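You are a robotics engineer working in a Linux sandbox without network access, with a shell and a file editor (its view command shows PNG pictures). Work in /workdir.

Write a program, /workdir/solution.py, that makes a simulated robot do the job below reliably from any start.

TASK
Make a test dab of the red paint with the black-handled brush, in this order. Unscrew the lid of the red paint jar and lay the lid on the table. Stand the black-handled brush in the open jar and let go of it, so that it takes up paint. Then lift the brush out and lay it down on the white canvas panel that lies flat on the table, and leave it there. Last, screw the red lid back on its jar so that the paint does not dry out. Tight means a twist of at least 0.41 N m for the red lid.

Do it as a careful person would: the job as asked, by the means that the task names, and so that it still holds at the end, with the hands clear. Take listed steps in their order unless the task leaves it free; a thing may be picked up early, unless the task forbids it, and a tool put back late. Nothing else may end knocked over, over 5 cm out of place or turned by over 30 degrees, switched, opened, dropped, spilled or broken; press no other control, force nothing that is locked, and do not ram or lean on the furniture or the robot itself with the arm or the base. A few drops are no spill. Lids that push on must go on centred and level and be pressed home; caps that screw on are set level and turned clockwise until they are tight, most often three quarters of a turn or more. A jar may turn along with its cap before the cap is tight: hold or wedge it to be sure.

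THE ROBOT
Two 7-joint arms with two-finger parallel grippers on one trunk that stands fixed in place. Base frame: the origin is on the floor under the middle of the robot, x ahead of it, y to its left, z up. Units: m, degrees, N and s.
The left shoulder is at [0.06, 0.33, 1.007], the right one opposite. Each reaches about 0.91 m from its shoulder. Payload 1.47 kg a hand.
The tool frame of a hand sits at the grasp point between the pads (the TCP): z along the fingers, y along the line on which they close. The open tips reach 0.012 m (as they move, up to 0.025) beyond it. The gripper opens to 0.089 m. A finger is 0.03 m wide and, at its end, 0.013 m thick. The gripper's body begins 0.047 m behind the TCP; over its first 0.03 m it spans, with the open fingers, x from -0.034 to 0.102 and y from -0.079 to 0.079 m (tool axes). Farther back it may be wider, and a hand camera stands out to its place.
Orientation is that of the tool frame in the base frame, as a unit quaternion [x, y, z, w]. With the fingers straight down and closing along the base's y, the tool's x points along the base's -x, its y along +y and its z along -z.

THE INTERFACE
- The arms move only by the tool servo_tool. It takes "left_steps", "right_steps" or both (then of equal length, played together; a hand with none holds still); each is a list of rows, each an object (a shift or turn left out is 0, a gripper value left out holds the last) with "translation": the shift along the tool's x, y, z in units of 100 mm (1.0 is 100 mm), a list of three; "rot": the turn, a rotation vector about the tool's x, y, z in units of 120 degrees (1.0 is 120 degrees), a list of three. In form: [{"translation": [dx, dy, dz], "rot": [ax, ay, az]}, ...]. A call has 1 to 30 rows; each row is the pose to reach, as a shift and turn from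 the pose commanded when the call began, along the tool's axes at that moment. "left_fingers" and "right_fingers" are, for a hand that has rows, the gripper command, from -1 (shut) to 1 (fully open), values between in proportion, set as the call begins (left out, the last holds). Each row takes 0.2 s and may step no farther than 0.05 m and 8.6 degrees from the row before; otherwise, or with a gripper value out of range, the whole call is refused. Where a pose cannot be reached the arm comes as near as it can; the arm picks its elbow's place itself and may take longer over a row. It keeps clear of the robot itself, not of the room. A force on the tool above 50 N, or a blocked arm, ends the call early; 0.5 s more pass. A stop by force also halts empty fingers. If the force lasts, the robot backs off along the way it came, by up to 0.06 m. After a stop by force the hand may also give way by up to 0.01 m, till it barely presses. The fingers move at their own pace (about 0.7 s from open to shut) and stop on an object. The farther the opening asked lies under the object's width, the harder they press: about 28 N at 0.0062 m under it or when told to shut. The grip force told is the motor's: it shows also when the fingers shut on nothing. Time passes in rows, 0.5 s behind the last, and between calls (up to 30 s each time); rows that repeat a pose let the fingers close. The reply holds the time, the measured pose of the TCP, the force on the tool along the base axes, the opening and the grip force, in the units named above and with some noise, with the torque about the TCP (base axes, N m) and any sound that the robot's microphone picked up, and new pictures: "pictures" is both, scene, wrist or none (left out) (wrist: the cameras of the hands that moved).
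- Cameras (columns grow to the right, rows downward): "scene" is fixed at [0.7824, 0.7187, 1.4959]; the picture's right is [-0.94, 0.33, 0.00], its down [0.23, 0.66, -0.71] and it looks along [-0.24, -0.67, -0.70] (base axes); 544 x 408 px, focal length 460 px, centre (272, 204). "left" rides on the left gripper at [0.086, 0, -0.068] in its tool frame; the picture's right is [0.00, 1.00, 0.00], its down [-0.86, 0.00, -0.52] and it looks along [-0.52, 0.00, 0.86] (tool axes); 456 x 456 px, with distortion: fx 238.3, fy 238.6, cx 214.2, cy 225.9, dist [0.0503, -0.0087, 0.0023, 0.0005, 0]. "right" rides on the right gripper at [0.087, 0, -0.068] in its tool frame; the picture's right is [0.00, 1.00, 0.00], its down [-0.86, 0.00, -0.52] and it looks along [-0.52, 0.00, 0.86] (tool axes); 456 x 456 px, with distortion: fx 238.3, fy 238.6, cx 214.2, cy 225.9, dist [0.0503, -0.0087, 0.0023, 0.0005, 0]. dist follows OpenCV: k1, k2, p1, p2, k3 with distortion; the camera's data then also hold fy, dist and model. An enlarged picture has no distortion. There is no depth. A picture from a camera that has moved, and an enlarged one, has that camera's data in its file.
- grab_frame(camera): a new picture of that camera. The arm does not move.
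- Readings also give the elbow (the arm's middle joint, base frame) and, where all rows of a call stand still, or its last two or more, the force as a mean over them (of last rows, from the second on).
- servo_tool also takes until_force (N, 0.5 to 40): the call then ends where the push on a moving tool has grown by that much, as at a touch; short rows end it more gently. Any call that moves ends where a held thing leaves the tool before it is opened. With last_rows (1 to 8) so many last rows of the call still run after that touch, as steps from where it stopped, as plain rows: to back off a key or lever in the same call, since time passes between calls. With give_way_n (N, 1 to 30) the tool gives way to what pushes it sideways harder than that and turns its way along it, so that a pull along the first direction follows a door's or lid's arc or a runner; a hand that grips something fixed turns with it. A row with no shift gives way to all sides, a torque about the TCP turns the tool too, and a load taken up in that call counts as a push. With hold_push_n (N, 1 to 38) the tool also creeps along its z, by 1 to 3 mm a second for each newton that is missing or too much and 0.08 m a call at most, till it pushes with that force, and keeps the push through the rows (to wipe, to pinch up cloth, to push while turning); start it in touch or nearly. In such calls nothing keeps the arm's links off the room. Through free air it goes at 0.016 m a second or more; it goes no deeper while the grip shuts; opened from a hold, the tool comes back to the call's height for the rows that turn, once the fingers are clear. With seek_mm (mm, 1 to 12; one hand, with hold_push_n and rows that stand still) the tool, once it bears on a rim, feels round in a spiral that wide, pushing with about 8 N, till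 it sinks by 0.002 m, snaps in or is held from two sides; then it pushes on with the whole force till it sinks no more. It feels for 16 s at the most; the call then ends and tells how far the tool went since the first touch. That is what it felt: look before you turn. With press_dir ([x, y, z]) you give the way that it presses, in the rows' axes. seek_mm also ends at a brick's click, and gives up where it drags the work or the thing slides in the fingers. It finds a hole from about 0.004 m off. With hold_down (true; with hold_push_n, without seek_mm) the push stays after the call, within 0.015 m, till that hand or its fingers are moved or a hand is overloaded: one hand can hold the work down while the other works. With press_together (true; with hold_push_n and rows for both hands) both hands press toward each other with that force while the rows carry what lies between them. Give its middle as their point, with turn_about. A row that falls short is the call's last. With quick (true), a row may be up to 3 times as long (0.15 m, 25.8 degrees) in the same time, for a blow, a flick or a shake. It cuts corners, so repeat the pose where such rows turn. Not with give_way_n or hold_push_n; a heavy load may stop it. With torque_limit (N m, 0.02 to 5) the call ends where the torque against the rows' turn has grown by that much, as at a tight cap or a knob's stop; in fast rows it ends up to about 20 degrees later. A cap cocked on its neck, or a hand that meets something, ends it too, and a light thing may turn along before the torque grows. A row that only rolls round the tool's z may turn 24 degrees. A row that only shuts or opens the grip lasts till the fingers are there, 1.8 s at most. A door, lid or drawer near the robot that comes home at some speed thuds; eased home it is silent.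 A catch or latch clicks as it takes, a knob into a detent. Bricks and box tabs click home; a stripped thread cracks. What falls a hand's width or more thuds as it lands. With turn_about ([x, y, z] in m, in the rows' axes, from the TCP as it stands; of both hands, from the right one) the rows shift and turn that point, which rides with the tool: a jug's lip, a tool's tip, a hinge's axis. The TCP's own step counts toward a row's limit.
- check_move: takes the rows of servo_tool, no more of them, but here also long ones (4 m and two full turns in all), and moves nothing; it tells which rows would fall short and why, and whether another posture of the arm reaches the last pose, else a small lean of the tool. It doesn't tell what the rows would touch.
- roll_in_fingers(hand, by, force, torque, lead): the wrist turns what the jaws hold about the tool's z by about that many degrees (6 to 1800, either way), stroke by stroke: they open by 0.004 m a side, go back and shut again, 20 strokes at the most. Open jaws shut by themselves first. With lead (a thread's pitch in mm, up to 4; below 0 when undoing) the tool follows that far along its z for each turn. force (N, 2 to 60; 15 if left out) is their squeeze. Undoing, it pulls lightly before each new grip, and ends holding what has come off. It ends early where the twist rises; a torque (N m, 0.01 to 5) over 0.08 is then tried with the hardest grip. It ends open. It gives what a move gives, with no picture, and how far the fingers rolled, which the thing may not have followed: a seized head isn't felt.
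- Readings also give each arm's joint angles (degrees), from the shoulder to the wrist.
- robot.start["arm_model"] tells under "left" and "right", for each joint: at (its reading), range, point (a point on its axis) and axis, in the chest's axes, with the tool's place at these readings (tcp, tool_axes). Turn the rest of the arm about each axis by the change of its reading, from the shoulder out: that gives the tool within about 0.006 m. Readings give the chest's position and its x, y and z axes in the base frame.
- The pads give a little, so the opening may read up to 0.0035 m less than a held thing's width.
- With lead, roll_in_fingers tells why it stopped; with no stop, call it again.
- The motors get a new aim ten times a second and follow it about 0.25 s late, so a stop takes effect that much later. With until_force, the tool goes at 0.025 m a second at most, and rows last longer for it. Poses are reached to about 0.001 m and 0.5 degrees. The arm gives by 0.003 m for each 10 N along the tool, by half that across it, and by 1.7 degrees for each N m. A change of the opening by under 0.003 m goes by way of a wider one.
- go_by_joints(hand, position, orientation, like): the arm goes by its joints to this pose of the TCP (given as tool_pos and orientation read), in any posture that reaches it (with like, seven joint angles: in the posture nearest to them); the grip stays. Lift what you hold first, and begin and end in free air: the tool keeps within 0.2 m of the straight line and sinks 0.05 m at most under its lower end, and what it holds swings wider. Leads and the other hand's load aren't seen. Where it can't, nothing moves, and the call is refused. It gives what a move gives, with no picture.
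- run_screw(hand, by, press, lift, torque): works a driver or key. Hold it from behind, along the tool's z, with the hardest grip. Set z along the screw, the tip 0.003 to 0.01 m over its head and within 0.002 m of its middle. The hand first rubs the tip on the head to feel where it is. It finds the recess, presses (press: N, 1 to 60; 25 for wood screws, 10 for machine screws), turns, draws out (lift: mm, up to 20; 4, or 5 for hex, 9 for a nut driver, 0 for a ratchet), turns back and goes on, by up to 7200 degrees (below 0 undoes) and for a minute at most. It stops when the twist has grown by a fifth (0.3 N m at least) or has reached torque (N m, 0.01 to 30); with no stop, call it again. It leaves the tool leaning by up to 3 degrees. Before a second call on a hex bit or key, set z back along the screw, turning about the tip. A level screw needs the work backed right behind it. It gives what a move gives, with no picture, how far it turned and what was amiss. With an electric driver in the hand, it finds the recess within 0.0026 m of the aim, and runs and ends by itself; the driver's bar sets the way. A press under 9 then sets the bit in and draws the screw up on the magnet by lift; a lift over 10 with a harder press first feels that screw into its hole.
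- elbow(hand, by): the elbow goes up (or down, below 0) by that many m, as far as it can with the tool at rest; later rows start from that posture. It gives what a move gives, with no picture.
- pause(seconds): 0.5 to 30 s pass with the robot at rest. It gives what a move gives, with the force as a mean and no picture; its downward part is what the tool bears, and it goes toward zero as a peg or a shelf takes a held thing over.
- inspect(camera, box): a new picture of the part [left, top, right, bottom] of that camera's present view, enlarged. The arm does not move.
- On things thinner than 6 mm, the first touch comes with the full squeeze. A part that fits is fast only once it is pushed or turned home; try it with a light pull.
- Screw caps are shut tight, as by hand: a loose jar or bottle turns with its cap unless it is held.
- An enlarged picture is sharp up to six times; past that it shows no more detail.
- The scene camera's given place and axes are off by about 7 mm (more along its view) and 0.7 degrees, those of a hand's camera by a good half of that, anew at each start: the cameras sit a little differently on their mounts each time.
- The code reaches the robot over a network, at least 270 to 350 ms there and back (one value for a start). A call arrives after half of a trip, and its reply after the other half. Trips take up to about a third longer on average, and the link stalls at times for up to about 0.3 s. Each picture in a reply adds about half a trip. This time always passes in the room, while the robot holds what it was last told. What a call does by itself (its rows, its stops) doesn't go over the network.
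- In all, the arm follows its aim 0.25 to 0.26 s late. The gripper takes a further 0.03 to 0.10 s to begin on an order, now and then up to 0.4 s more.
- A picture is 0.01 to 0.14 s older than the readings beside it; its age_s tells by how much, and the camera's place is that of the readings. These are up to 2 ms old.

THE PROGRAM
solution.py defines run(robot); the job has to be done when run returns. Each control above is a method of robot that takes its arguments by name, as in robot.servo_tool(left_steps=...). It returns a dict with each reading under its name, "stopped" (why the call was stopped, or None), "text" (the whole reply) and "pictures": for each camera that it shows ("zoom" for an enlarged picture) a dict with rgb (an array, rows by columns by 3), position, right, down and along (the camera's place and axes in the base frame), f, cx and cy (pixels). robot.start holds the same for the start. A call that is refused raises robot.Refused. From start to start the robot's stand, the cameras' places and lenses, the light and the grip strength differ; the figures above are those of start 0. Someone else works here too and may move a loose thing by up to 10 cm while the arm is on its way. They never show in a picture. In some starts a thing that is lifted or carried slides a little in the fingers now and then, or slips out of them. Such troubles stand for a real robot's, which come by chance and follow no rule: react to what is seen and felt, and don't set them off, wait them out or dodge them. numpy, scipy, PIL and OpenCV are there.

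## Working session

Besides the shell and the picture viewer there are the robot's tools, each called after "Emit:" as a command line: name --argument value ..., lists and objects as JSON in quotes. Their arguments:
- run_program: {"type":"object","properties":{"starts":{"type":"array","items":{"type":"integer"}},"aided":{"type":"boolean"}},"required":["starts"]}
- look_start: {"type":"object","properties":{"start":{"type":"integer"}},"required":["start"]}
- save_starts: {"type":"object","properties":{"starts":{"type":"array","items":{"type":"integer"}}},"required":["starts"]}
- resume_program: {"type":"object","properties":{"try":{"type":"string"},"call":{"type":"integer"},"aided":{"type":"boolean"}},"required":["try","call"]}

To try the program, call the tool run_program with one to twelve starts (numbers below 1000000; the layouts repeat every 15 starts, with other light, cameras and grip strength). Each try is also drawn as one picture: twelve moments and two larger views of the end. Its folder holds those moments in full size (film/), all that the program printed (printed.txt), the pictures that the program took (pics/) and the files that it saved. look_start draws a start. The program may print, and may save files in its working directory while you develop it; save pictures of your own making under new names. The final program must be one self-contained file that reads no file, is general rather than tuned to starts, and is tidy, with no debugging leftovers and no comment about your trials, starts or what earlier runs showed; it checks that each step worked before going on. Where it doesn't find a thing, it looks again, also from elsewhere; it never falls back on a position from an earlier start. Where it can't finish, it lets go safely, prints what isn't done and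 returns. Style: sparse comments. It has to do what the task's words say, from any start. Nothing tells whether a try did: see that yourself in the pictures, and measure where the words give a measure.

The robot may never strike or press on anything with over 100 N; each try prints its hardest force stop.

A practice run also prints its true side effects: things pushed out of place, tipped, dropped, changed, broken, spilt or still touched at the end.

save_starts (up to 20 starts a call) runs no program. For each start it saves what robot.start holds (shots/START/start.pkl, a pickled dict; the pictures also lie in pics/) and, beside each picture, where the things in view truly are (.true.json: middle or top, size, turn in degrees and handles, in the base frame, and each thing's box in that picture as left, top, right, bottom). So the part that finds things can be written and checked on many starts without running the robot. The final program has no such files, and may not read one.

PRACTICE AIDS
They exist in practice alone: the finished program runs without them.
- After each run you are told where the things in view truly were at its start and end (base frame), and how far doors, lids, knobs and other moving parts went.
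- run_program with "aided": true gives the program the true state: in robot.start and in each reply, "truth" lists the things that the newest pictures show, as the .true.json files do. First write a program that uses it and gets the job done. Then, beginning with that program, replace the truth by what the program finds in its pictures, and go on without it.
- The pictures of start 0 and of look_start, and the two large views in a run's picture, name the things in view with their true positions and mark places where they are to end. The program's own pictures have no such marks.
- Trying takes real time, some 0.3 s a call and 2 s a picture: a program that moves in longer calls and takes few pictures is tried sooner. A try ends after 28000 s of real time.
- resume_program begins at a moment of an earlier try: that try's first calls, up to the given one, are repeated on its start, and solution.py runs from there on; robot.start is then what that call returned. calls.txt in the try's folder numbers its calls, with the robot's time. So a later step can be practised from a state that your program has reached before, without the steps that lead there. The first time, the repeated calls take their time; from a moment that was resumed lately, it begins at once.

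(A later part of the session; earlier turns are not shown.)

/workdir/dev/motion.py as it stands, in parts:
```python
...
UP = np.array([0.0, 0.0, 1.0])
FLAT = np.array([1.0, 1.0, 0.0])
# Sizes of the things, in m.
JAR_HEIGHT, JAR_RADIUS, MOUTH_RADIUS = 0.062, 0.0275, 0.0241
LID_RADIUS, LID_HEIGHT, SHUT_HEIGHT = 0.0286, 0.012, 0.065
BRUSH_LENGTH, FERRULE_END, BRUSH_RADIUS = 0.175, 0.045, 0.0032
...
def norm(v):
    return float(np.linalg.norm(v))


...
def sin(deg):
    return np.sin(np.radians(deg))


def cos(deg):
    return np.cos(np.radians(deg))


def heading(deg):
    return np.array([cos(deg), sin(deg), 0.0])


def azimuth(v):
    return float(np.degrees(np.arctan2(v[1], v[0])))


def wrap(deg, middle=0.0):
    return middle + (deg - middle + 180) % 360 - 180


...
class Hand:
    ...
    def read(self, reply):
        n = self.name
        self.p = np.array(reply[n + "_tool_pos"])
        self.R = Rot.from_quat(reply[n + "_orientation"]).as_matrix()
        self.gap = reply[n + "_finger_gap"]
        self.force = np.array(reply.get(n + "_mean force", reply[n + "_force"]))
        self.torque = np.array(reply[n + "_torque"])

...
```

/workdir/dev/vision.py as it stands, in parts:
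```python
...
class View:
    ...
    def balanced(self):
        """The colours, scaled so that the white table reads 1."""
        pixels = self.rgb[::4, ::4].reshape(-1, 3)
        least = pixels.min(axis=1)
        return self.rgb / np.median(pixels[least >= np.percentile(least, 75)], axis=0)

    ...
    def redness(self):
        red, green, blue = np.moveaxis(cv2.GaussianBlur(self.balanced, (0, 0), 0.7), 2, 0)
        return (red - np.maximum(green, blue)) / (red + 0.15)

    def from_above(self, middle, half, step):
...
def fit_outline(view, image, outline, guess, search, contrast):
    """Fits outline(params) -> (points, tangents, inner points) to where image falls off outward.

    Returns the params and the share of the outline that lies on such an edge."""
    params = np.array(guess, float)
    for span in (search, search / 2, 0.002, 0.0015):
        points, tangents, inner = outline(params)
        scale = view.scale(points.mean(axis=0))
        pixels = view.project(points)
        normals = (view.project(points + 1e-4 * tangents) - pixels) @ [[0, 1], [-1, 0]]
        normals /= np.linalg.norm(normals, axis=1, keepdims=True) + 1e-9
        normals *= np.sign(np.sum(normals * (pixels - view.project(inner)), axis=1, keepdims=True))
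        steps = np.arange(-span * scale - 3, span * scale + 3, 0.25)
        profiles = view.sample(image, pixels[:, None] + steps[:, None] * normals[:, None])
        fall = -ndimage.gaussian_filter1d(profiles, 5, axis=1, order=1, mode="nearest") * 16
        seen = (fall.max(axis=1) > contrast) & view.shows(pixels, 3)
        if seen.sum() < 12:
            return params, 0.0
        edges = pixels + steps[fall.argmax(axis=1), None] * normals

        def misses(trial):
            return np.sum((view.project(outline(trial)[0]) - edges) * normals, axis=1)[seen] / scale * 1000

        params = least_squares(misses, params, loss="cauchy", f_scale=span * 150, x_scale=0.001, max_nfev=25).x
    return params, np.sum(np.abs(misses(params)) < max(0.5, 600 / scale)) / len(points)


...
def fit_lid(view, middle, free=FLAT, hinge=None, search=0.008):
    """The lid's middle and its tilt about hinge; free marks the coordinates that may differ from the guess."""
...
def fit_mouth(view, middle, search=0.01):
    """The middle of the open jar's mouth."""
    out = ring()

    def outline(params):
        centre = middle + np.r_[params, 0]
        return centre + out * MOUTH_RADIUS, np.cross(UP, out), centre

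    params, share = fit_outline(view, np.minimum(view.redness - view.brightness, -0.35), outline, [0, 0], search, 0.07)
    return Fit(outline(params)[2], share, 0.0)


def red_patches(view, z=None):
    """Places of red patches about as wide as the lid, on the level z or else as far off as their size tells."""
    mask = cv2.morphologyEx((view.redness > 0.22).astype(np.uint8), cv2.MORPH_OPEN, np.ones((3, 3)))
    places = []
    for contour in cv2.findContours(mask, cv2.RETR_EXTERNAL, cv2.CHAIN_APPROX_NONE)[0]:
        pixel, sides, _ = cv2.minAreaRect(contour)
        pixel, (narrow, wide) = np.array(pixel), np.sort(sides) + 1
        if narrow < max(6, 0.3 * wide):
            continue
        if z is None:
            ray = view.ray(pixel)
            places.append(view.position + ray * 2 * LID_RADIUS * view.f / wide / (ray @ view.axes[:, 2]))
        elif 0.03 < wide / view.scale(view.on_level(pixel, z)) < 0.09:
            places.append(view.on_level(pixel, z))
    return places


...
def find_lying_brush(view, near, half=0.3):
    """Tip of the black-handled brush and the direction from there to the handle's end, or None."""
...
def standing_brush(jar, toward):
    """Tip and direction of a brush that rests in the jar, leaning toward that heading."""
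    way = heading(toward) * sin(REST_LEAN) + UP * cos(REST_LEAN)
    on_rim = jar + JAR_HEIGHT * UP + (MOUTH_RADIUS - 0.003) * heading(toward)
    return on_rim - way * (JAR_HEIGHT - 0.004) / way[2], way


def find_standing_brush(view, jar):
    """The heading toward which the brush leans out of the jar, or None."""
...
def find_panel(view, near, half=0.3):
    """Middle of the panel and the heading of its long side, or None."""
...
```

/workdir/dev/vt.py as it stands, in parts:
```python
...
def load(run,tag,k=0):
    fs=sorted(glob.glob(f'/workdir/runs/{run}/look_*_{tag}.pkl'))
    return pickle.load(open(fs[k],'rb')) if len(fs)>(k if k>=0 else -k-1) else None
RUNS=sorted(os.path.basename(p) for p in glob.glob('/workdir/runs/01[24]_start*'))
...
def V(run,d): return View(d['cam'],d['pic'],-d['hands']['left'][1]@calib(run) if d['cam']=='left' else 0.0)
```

View /workdir/tmp/a.png

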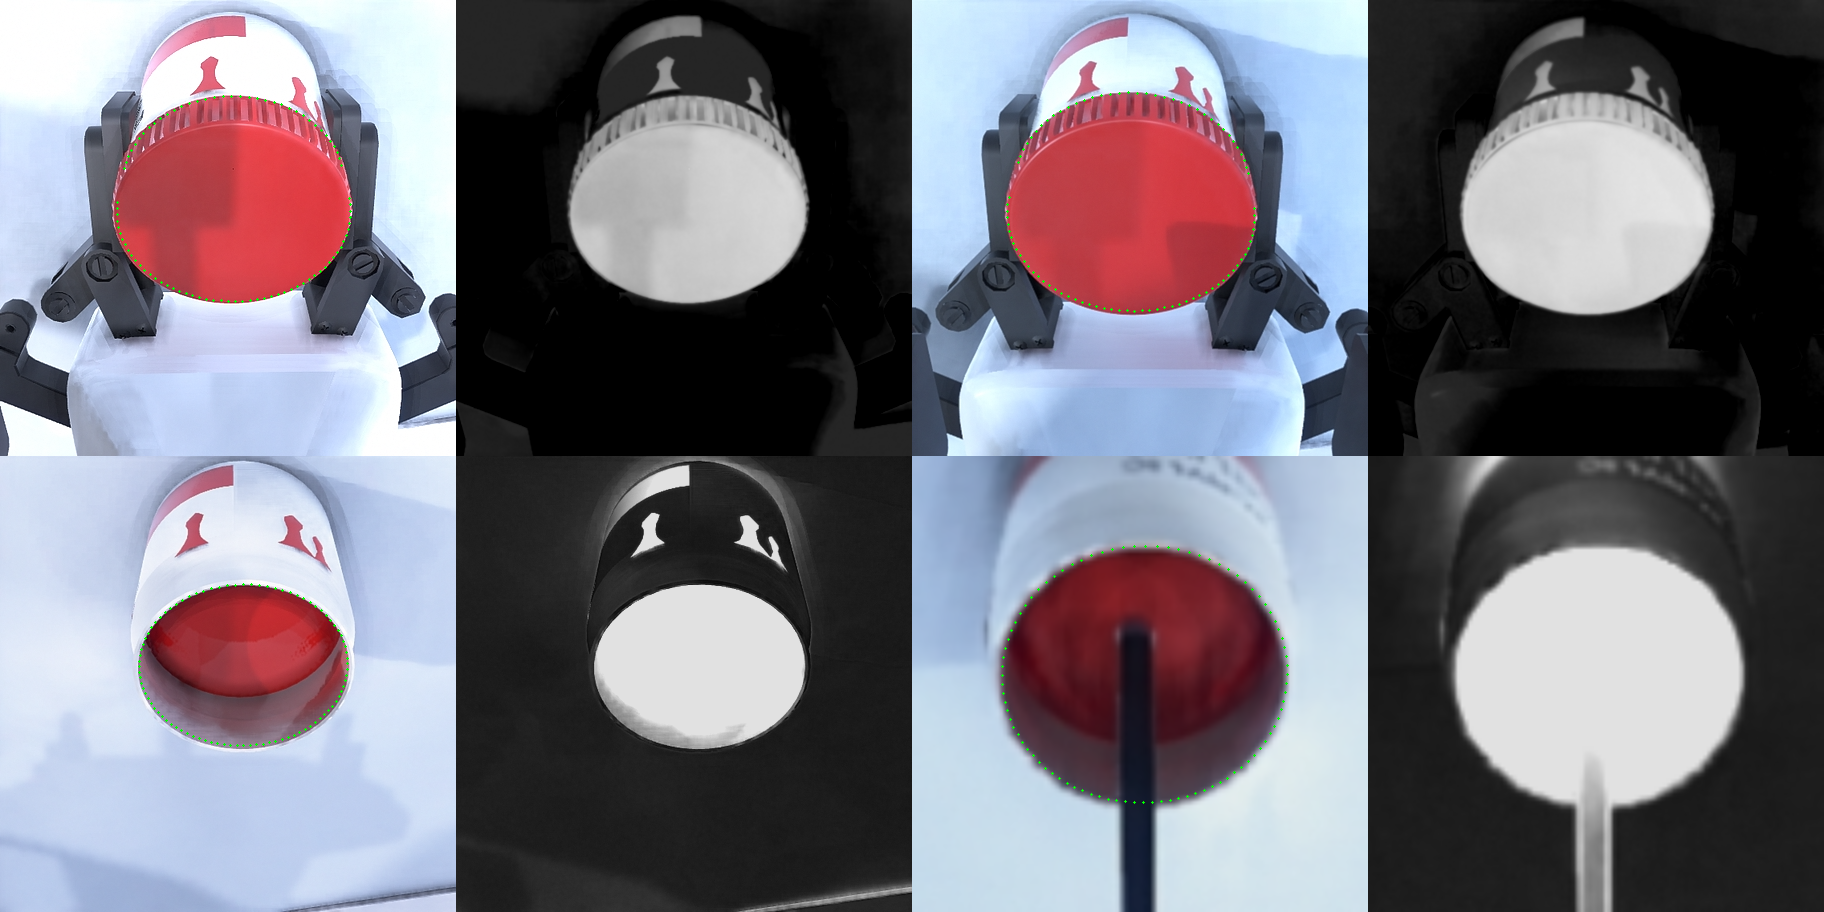

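```bash
cd /workdir && python - <<'E'
s=open('dev/vision.py').read()
s=s.replace('''        red, green, blue = np.moveaxis(cv2.GaussianBlur(self.balanced, (0, 0), 0.7), 2, 0)
        return (red - np.maximum(green, blue)) / (red + 0.15)
''','''        return self.balanced[..., 0] - self.balanced[..., 1:].mean(axis=2)
''')
s=s.replace("(view.redness > 0.22)","(view.redness > 0.05 + 0.3 * view.brightness)")
s=s.replace("for span in (search, search / 2, 0.002, 0.0015):","for span in (search, search / 2, 0.0025, 0.002):").replace("f_scale=span * 150","f_scale=max(0.8, span * 150)").replace("< max(0.5, 600 / scale)","< max(1.0, 1000 / scale)")
s=s.replace("np.minimum(view.redness - view.brightness, -0.35)","np.minimum(view.redness - view.brightness, -0.45)")
open('dev/vision.py','w').write(s)
s=open('dev/motion.py').read()
s=s.replace("= 0.0286, 0.012, 0.065","= 0.0288, 0.012, 0.065").replace("0.0275, 0.0241","0.0275, 0.0243")
open('dev/motion.py','w').write(s)
E
cat > tmp/t.py <<'E'
exec(open('/workdir/dev/vt.py').read())
def stat(name,E,SH,O):
    print(name,len(E),np.mean(E,0).round(1),'max',np.abs(E).max(0).round(1),'share',np.round([min(SH),np.mean(SH)],2),'other',np.round(max(O+[0]),2))
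for tag,k in (('over2',0),('slant2',0),('held-jar',0),('stands',0),('aside1',0),('regrasp',0),('out',0)):
    E=[];SH=[];O=[]
    for run in RUNS:
        d=load(run,tag,k)
        if d is None: continue
        v=V(run,d); T=np.array(d['truth']['jar of red paint']['centre'])+.031*UP
        fs=sorted([fit_mouth(v,p) for p in red_patches(v,.812)],key=lambda f:-f.share)
        if not fs: print('none',run,tag); continue
        E.append((fs[0].middle-T)*1000); SH.append(fs[0].share); O+=[f.share for f in fs if norm(f.middle-T)>.01]
    stat('mouth '+tag,E,SH,O)
for tag,k,fr in (('wide',0,FLAT),('over-lid',0,(1,1,1)),('slant-lid',0,(1,1,1)),('held-lid',0,(1,1,1)),('held',0,FLAT),('laid',0,FLAT),('fetch-lid',0,(1,1,1)),('brush',0,FLAT),('aside1',0,FLAT),('shut-lid',0,(1,1,1))):
    E=[];SH=[];O=[]
    for run in RUNS[1:]:
        d=load(run,tag,k)
        if d is None: continue
        v=V(run,d); T=np.array(d['truth']['red lid']['centre'])
        fs=sorted([fit_lid(v,p,fr) for p in red_patches(v,T[2])],key=lambda f:-f.share)
        if not fs: print('none',run,tag); continue
        E.append((fs[0].middle-T)*1000); SH.append(fs[0].share); O+=[f.share for f in fs if norm(f.middle-T)>.01]
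    stat('lid '+tag,E,SH,O)
for tag in ('lowered-lid','carried-lid'):
    E=[];SH=[]
    for run in RUNS:
        d=load(run,tag)
        if d is None: continue
        v=V(run,d); T=np.array(d['truth']['red lid']['centre']); p,R,g=d['hands']['left']
        f=fit_lid(v,p+.018*R[:,2],(1,1,1),R[:,1]); E.append(np.r_[R.T@(f.middle-T)*1000,f.tilt]); SH.append(f.share)
    stat(tag,E,SH,[])
E
python tmp/t.py
```

```text
mouth over2 11 [ 0.5 -0.1  0. ] max [1.7 1.4 0. ] share [1. 1.] other 0.41
mouth slant2 11 [ 0.6 -0.3  0. ] max [1.8 2.  0. ] share [0.96 0.99] other 0.39
mouth held-jar 11 [ 0.4 -0.4  0. ] max [1.4 1.3 0. ] share [0.94 0.97] other 0
mouth stands 13 [-85.2  16.2   0. ] max [95.1 22.   0. ] share [0.32 0.47] other 0.5
mouth aside1 13 [ 0.3 -0.   0. ] max [1.9 1.6 0. ] share [0.83 0.94] other 0.56
mouth regrasp 11 [0.3 0.2 0. ] max [1.3 1.3 0. ] share [0.87 0.94] other 0.58
mouth out 11 [0.4 0.1 0. ] max [1.3 2.3 0. ] share [0.77 0.93] other 0.54
lid wide 12 [ 0.  -0.2  0. ] max [2.5 2.7 0. ] share [0.86 0.93] other 0
lid over-lid 12 [-0.1 -0.2 -0.2] max [1.3 1.4 1.2] share [1. 1.] other 0
lid slant-lid 12 [ 0.  -0.2 -0. ] max [1.3 1.4 0.9] share [0.98 0.99] other 0
lid held-lid 12 [-0.   0.   0.3] max [1.6 1.  1.1] share [0.98 0.99] other 0
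lid held 12 [-0.1 -0.4  0. ] max [1.6 1.3 0. ] share [0.98 1.  ] other 0
lid laid 12 [-0.1 -0.3  0. ] max [1.5 1.  0. ] share [0.94 0.98] other 0.57
lid fetch-lid 10 [-0.  -0.3 -0.1] max [1.1 1.1 1.2] share [1. 1.] other 0
lid brush 12 [-0.1  0.   0. ] max [3.  2.6 0. ] share [0.64 0.71] other 0.4
lid aside1 12 [0.  0.1 0. ] max [1.9 3.2 0. ] share [0.62 0.7 ] other 0.58
lid shut-lid 10 [0.  0.  0.5] max [1.7 1.  1.3] share [0.99 1.  ] other 0
lowered-lid 13 [-0.5  0.2  0.1 -0.9] max [1.5 1.2 1.7 3. ] share [0.84 0.87] other 0
carried-lid 11 [-0.7  0.2  0.1 -0.2] max [1.4 1.1 1.3 2.4] share [0.86 0.88] other 0
```

```bash
cd /workdir && cat > tmp/t.py <<'E'
exec(open('/workdir/dev/vt.py').read())
import time
LOG=[]
def debug(*a): LOG.append(a)
def tb(d):
    t=d['truth']['paint brush']; w=heading(t['yaw'])*cos(t['tilt'])-UP*sin(t['tilt']); return np.array(t['centre'])+w*BRUSH_LENGTH/2,-w
for tag,k in (('start',0),('wide',0),('brush',0),('brushnear',0),('dabbed',0),('dabbed',1),('dabbed-panel',0)):
    E=[];own=[];oth=[];miss=0;t0=time.time()
    for run in RUNS:
        d=load(run,tag,k)
        if d is None: continue
        v=V(run,d); tip,way=tb(d); LOG.clear(); c=tip+way*.0875
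        r=find_lying_brush(v,np.array([.65,0,tip[2]]) if d['cam']=='scene' else c,.65 if d['cam']=='scene' else .3)
        for l in LOG: (own if norm(l[1]-c)<.04 else oth).append((l[3].max()+4*np.ptp(l[3]),l[2],abs(l[4]-l[5]),l[3]))
        if r is None: miss+=1; continue
        E.append(np.r_[(r[0]-tip)[:2]*1000,wrap(azimuth(r[1])-azimuth(way))])
    print(tag,k,'miss',miss,'err',np.abs(E).max(0).round(1) if E else '', 'own doubt',np.round([min(o[0] for o in own),max(o[0] for o in own)],2) if own else '','len',np.round([min(o[1] for o in own),max(o[1] for o in own)],3) if own else '','endcue',np.round(min(o[2] for o in own),2) if own else '','others',np.round(sorted(o[0] for o in oth)[:5],2),round(time.time()-t0,1))
for tag in ('stands','aside1','regrasp'):
    E=[]
    for run in RUNS:
        d=load(run,tag)
        if d is None: continue
        v=V(run,d); tip,way=tb(d); LOG.clear(); jar=np.array(d['truth']['jar of red paint']['centre'])-.031*UP
        h=find_standing_brush(v,jar); t2,w2=standing_brush(jar,LOG[0][2])
        E.append(np.r_[LOG[0][1],wrap(LOG[0][2]-azimuth(way)),(t2+.122*w2-tip-.122*way)*1000])
    print(tag,np.min(E,0).round(2),np.max(E,0).round(2))
for tag,k in (('start',0),('panel',0),('panel',1),('panelnear',0),('dabbed',0),('dabbed-panel',0),('wide',0),('brush',0)):
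    E=[];S=[];t0=time.time()
    for run in RUNS:
        d=load(run,tag,k)
        if d is None: continue
        v=V(run,d); t=d['truth']['small canvas panel']; c=np.array(t['centre'])+.002*UP; LOG.clear()
        r=find_panel(v,c+[.05,-.06,0] if tag!='brush' else c+[0,.4,0]); S.append(LOG[0][1])
        if r: E.append(np.r_[(r[0]-c)[:2]*1000,wrap(2*(r[1]-t['yaw']-90))/2])
    print(tag,k,len(E),len(S),np.round([min(S),max(S)],2),np.abs(E).max(0).round(1) if E else '',round(time.time()-t0,1))
E
python tmp/t.py
```

```text
start 0 miss 1 err [282.1 735.1  88.6] own doubt [0.48 1.27] len [0.153 0.178] endcue 0.03 others [0.63 0.86 1.11 1.23 1.4 ] 2.6
wide 0 miss 0 err [3.4 4.  0.5] own doubt [0.55 1.08] len [0.166 0.177] endcue 0.23 others [] 1.4
brush 0 miss 0 err [2.4 3.  0.4] own doubt [0.57 0.95] len [0.172 0.174] endcue 0.23 others [] 1.1
brushnear 0 miss 0 err [1.9 1.5 0.7] own doubt [0.49 0.91] len [0.172 0.175] endcue 0.27 others [] 1.0
dabbed 0 miss 0 err [137.2 110.5 179.9] own doubt [0.42 0.68] len [0.173 0.174] endcue 0.0 others [1.04 1.84 1.85 1.87 1.9 ] 0.9
dabbed 1 miss 1 err [187.2 174.  180. ] own doubt [0.33 1.2 ] len [0.167 0.178] endcue 0.01 others [0.9  1.25 1.4 ] 2.1
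dabbed-panel 0 miss 1 err [146.5 116.9 180. ] own doubt [0.53 0.97] len [0.171 0.178] endcue 0.0 others [1.05 1.08 1.24 1.46 1.65] 4.5
stands [ 0.63 -2.    0.94  2.45  0.06] [0.69 2.   2.48 3.56 0.41]
aside1 [ 0.66 -3.    1.42  1.68  0.06] [0.72 1.   3.49 3.28 0.41]
regrasp [ 0.65 -2.    0.94  2.45  0.06] [0.73 2.   2.78 3.28 0.41]
start 0 13 13 [0.94 2.05] [22. 22.  2.] 11.7
panel 0 11 11 [0.62 2.06] [43.  30.2 90. ] 14.2
panel 1 11 11 [1.23 1.92] [4. 2. 0.] 13.6
panelnear 0 11 11 [1.01 1.43] [2. 2. 0.] 13.8
dabbed 0 11 11 [1.2  1.77] [4. 2. 0.] 14.0
dabbed-panel 0 11 11 [0.99 1.95] [22. 22.  2.] 14.1
wide 0 13 13 [0.6  0.82] [90. 26. 90.] 18.0
brush 0 13 13 [0.33 0.47] [ 67.5 569.1  88. ] 16.2
```

```bash
cd /workdir && ls -la . dev && cat dev/motion.py
```

```text
.:
total 60
drwxr-xr-x  8 agent agent  4096 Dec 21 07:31 .
drwxr-xr-x 22 root  root   4096 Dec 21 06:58 ..
drwxr-xr-x  2 agent agent  4096 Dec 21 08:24 dev
drwxr-xr-x  2 agent agent  4096 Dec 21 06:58 pics
drwxr-xr-x 26 agent agent  4096 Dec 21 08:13 runs
drwxr-xr-x 22 agent agent  4096 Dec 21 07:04 shots
-rw-r--r--  1 agent agent 22437 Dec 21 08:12 solution.py
drwxr-xr-x  3 agent agent  4096 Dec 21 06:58 start0
drwxr-xr-x  2 agent agent  4096 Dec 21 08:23 tmp

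dev:
total 124
drwxr-xr-x 2 agent agent  4096 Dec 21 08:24 .
drwxr-xr-x 8 agent agent  4096 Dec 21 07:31 ..
-rw-r--r-- 1 agent agent  1592 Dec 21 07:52 aid.py
-rw-r--r-- 1 agent agent  7330 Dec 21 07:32 base.py
-rw-r--r-- 1 agent agent  1997 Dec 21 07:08 e1.py
-rw-r--r-- 1 agent agent  1214 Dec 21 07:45 e10.py
-rw-r--r-- 1 agent agent   741 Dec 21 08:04 e11.py
-rw-r--r-- 1 agent agent  1723 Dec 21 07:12 e2.py
-rw-r--r-- 1 agent agent  1469 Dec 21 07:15 e3.py
-rw-r--r-- 1 agent agent  1879 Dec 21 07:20 e4.py
-rw-r--r-- 1 agent agent   502 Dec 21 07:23 e5.py
-rw-r--r-- 1 agent agent  1315 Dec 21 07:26 e6.py
-rw-r--r-- 1 agent agent  1840 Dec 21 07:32 e7.py
-rw-r--r-- 1 agent agent  2308 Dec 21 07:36 e8.py
-rw-r--r-- 1 agent agent  1356 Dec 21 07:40 e9.py
-rw-r--r-- 1 agent agent 11836 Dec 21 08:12 job0.py
-rw-r--r-- 1 agent agent  2407 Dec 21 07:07 kin.py
-rw-r--r-- 1 agent agent   546 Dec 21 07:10 mont.py
-rw-r--r-- 1 agent agent  7621 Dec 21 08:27 motion.py
-rw-r--r-- 1 agent agent   732 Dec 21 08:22 show.py
-rw-r--r-- 1 agent agent  1287 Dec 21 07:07 t1.py
-rw-r--r-- 1 agent agent 12492 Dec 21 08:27 vision.py
-rw-r--r-- 1 agent agent  1480 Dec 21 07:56 vision0.py
-rw-r--r-- 1 agent agent  1403 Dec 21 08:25 vt.py
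"""Test dab of red paint: open the jar, dip the brush, lay it on the panel, close the jar."""
from collections import namedtuple
from functools import cached_property

import cv2
import numpy as np
from scipy import ndimage
from scipy.optimize import least_squares
from scipy.spatial.transform import Rotation as Rot

UP = np.array([0.0, 0.0, 1.0])
FLAT = np.array([1.0, 1.0, 0.0])

# Sizes of the things, in m.
JAR_HEIGHT, JAR_RADIUS, MOUTH_RADIUS = 0.062, 0.0275, 0.0243
LID_RADIUS, LID_HEIGHT, SHUT_HEIGHT = 0.0288, 0.012, 0.065
BRUSH_LENGTH, FERRULE_END, BRUSH_RADIUS = 0.175, 0.045, 0.0032
REST_LEAN = 35.5
PANEL_SIZE, PANEL_HEIGHT = (0.254, 0.203), 0.004

FULL_GAP, FINGER_WIDTH = 0.0888, 0.03


class Trouble(Exception):
    """A step did not work; the message says what was seen or felt."""


def norm(v):
    return float(np.linalg.norm(v))


def unit(v):
    return np.asarray(v, float) / norm(v)


def sin(deg):
    return np.sin(np.radians(deg))


def cos(deg):
    return np.cos(np.radians(deg))


def heading(deg):
    return np.array([cos(deg), sin(deg), 0.0])


def azimuth(v):
    return float(np.degrees(np.arctan2(v[1], v[0])))


def wrap(deg, middle=0.0):
    return middle + (deg - middle + 180) % 360 - 180


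def lean(az, tilt):
    """Tool axes: the camera's side faces az, and the hand leans to that side by tilt."""
    x = heading(az) * cos(tilt) - UP * sin(tilt)
    z = -heading(az) * sin(tilt) - UP * cos(tilt)
    return np.column_stack([x, np.cross(z, x), z])


def tip_reach(gap):
    """How far the fingertips reach beyond the TCP at this opening."""
    return np.sqrt(0.055 ** 2 - (0.0355 - (FULL_GAP - gap) / 2) ** 2) - 0.030


def segment_distance(p, a, b):
    p, a, b = p * FLAT, a * FLAT, b * FLAT
    return norm(a + (b - a) * np.clip((p - a) @ (b - a) / ((b - a) @ (b - a)), 0, 1) - p)


class Hand:
    """One arm. A pose is (position, az, tilt), as in lean()."""

    def __init__(self, robot, name):
        self.robot, self.name = robot, name
        self.shoulder = np.array(robot.start["chest position"]) + [0.06, 0.33 if name == "left" else -0.33, 0]
        self.other = None
        self.read(robot.start)
        self.resync()

    def read(self, reply):
        n = self.name
        self.p = np.array(reply[n + "_tool_pos"])
        self.R = Rot.from_quat(reply[n + "_orientation"]).as_matrix()
        self.gap = reply[n + "_finger_gap"]
        self.force = np.array(reply.get(n + "_mean force", reply[n + "_force"]))
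        self.torque = np.array(reply[n + "_torque"])

    def resync(self):
        self.aim, self.aim_R = self.p, self.R

    def update(self, reply):
        for hand in (self, self.other):
            hand.read(reply)
            if norm(hand.aim - hand.p) > 0.004 + 0.0012 * norm(hand.force):
                hand.resync()

    def bearing(self, p):
        return azimuth(p - self.shoulder)

    def pose(self):
        az = wrap(azimuth(np.cross(UP, self.aim_R[:, 1])), self.bearing(self.aim))
        tilt = np.degrees(np.arctan2(-self.aim_R[:, 2] @ heading(az), -self.aim_R[2, 2]))
        return self.aim, az, float(tilt)

    def rows(self, poses):
        return [{"translation": (self.aim_R.T @ (p - self.aim) / 0.1).tolist(),
                 "rot": (Rot.from_matrix(self.aim_R.T @ lean(az, tilt)).as_rotvec(degrees=True) / 120).tolist()}
                for p, az, tilt in poses]

    def path(self, start, end, step, angle):
        (p0, az0, tilt0), (p1, az1, tilt1) = start, end
        az1 = wrap(az1, self.bearing(p1))
        n = int(np.ceil(max(norm(p1 - p0) / step, np.hypot(az1 - az0, tilt1 - tilt0) / angle, 1e-6)))
        parts = np.arange(1, n + 1) / n
        if n > 2 and step > 0.01:
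            parts = np.r_[0.3 / n, parts[:-1], 1 - 0.3 / n, 1]
        return [(p0 + (p1 - p0) * f, az0 + (az1 - az0) * f, tilt0 + (tilt1 - tilt0) * f) for f in parts]

    def can_reach(self, *poses, spare=0.012):
        """Whether the arm can go through these poses, with some reach to spare."""
        way = [self.pose()]
        for p, az, tilt in poses:
            way += self.path(way[-1], (p + spare * heading(self.bearing(p)), az, tilt), 1.0, 60)
        text = self.robot.check_move(**{self.name + "_steps": self.rows(way[1:31])})["text"]
        debug("check", self.name, text[:150])  #DEV
        return "every row is in reach" in text

    def play(self, poses, gap=None, **options):
        """Runs the poses; returns False if the arm stopped on the way."""
        while poses:
            count = next((i for i, (_, az, _) in enumerate(poses[:30]) if abs(wrap(az - self.pose()[1])) > 140), 30)
            part, poses = poses[:count], poses[count:]
            options[self.name + "_steps"] = self.rows(part)
            if gap is not None:
                options[self.name + "_fingers"] = float(2 * gap / FULL_GAP - 1)
            reply = self.robot.servo_tool(pictures="none", **options)
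            self.aim, self.aim_R = part[-1][0], lean(*part[-1][1:])
            self.update(reply)
            self.stopped = reply["stopped"]
            log(self, reply)  #DEV
            if self.stopped or "hold_push_n" in options:
                self.resync()
            if self.stopped:
                return False
        return True

    def go(self, p, az=None, tilt=None, step=0.04, **options):
        now = self.pose()
        end = (np.asarray(p), now[1] if az is None else az, now[2] if tilt is None else tilt)
        return self.play(self.path(now, end, step, 7.5), **options)

    def move(self, p, az=None, tilt=None, **options):
        """A move through free air that has to arrive."""
        _, az_now, tilt_now = self.pose()
        az, tilt = az_now if az is None else az, tilt_now if tilt is None else tilt
        for _ in range(2):
            if not self.go(p, az, tilt, **options):
                break
            if norm(self.p - p) < 0.004:
                return
            self.resync()
        raise Trouble(f"the {self.name} hand did not arrive ({self.stopped or 'out of reach'})")

    def rise(self, z, **options):
        if self.aim[2] < z - 0.002:
            self.move(self.aim * FLAT + z * UP, **options)

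    def settle(self, p, within=0.0006):
        for _ in range(3):
            if norm(p - self.p) < within:
                break
            self.aim = self.p + 0.3 * (self.aim - self.p) * (norm(p - self.p) < 0.0015)
            self.go(p)

    def wait(self, rows=4):
        return self.play([self.pose()] * rows)

    def grip(self, gap):
        self.play([self.pose()], gap=gap)

    def turn(self, axis, by, step=7.5, rise=0.0, **options):
        """Turns the hand about the upright line through the point axis."""
        p, az, tilt = self.pose()
        n = int(np.ceil(abs(by) / step))
        poses = [(axis + Rot.from_euler("z", by * f, degrees=True).apply(p - axis) + UP * rise * f, az + by * f, tilt)
                 for f in np.arange(1, n + 1) / n]
        return self.play(poses, **options)

    def swing(self, p, az, tilt, wrist):
        """Goes by the joints, into the elbow-up posture with these wrist angles."""
        sign = 1 if self.name == "right" else -1
        like = [sign * self.bearing(p), 15, 0, 100, *wrist]
        reply = self.robot.go_by_joints(hand=self.name, position=p.tolist(), like=like,
                                        orientation=Rot.from_matrix(lean(az, tilt)).as_quat().tolist())
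        self.aim, self.aim_R = p, lean(az, tilt)
        self.update(reply)
        log(self, reply)  #DEV
        if norm(self.p - p) > 0.012:
            raise Trouble(f"the {self.name} hand did not arrive ({reply['stopped']})")
```

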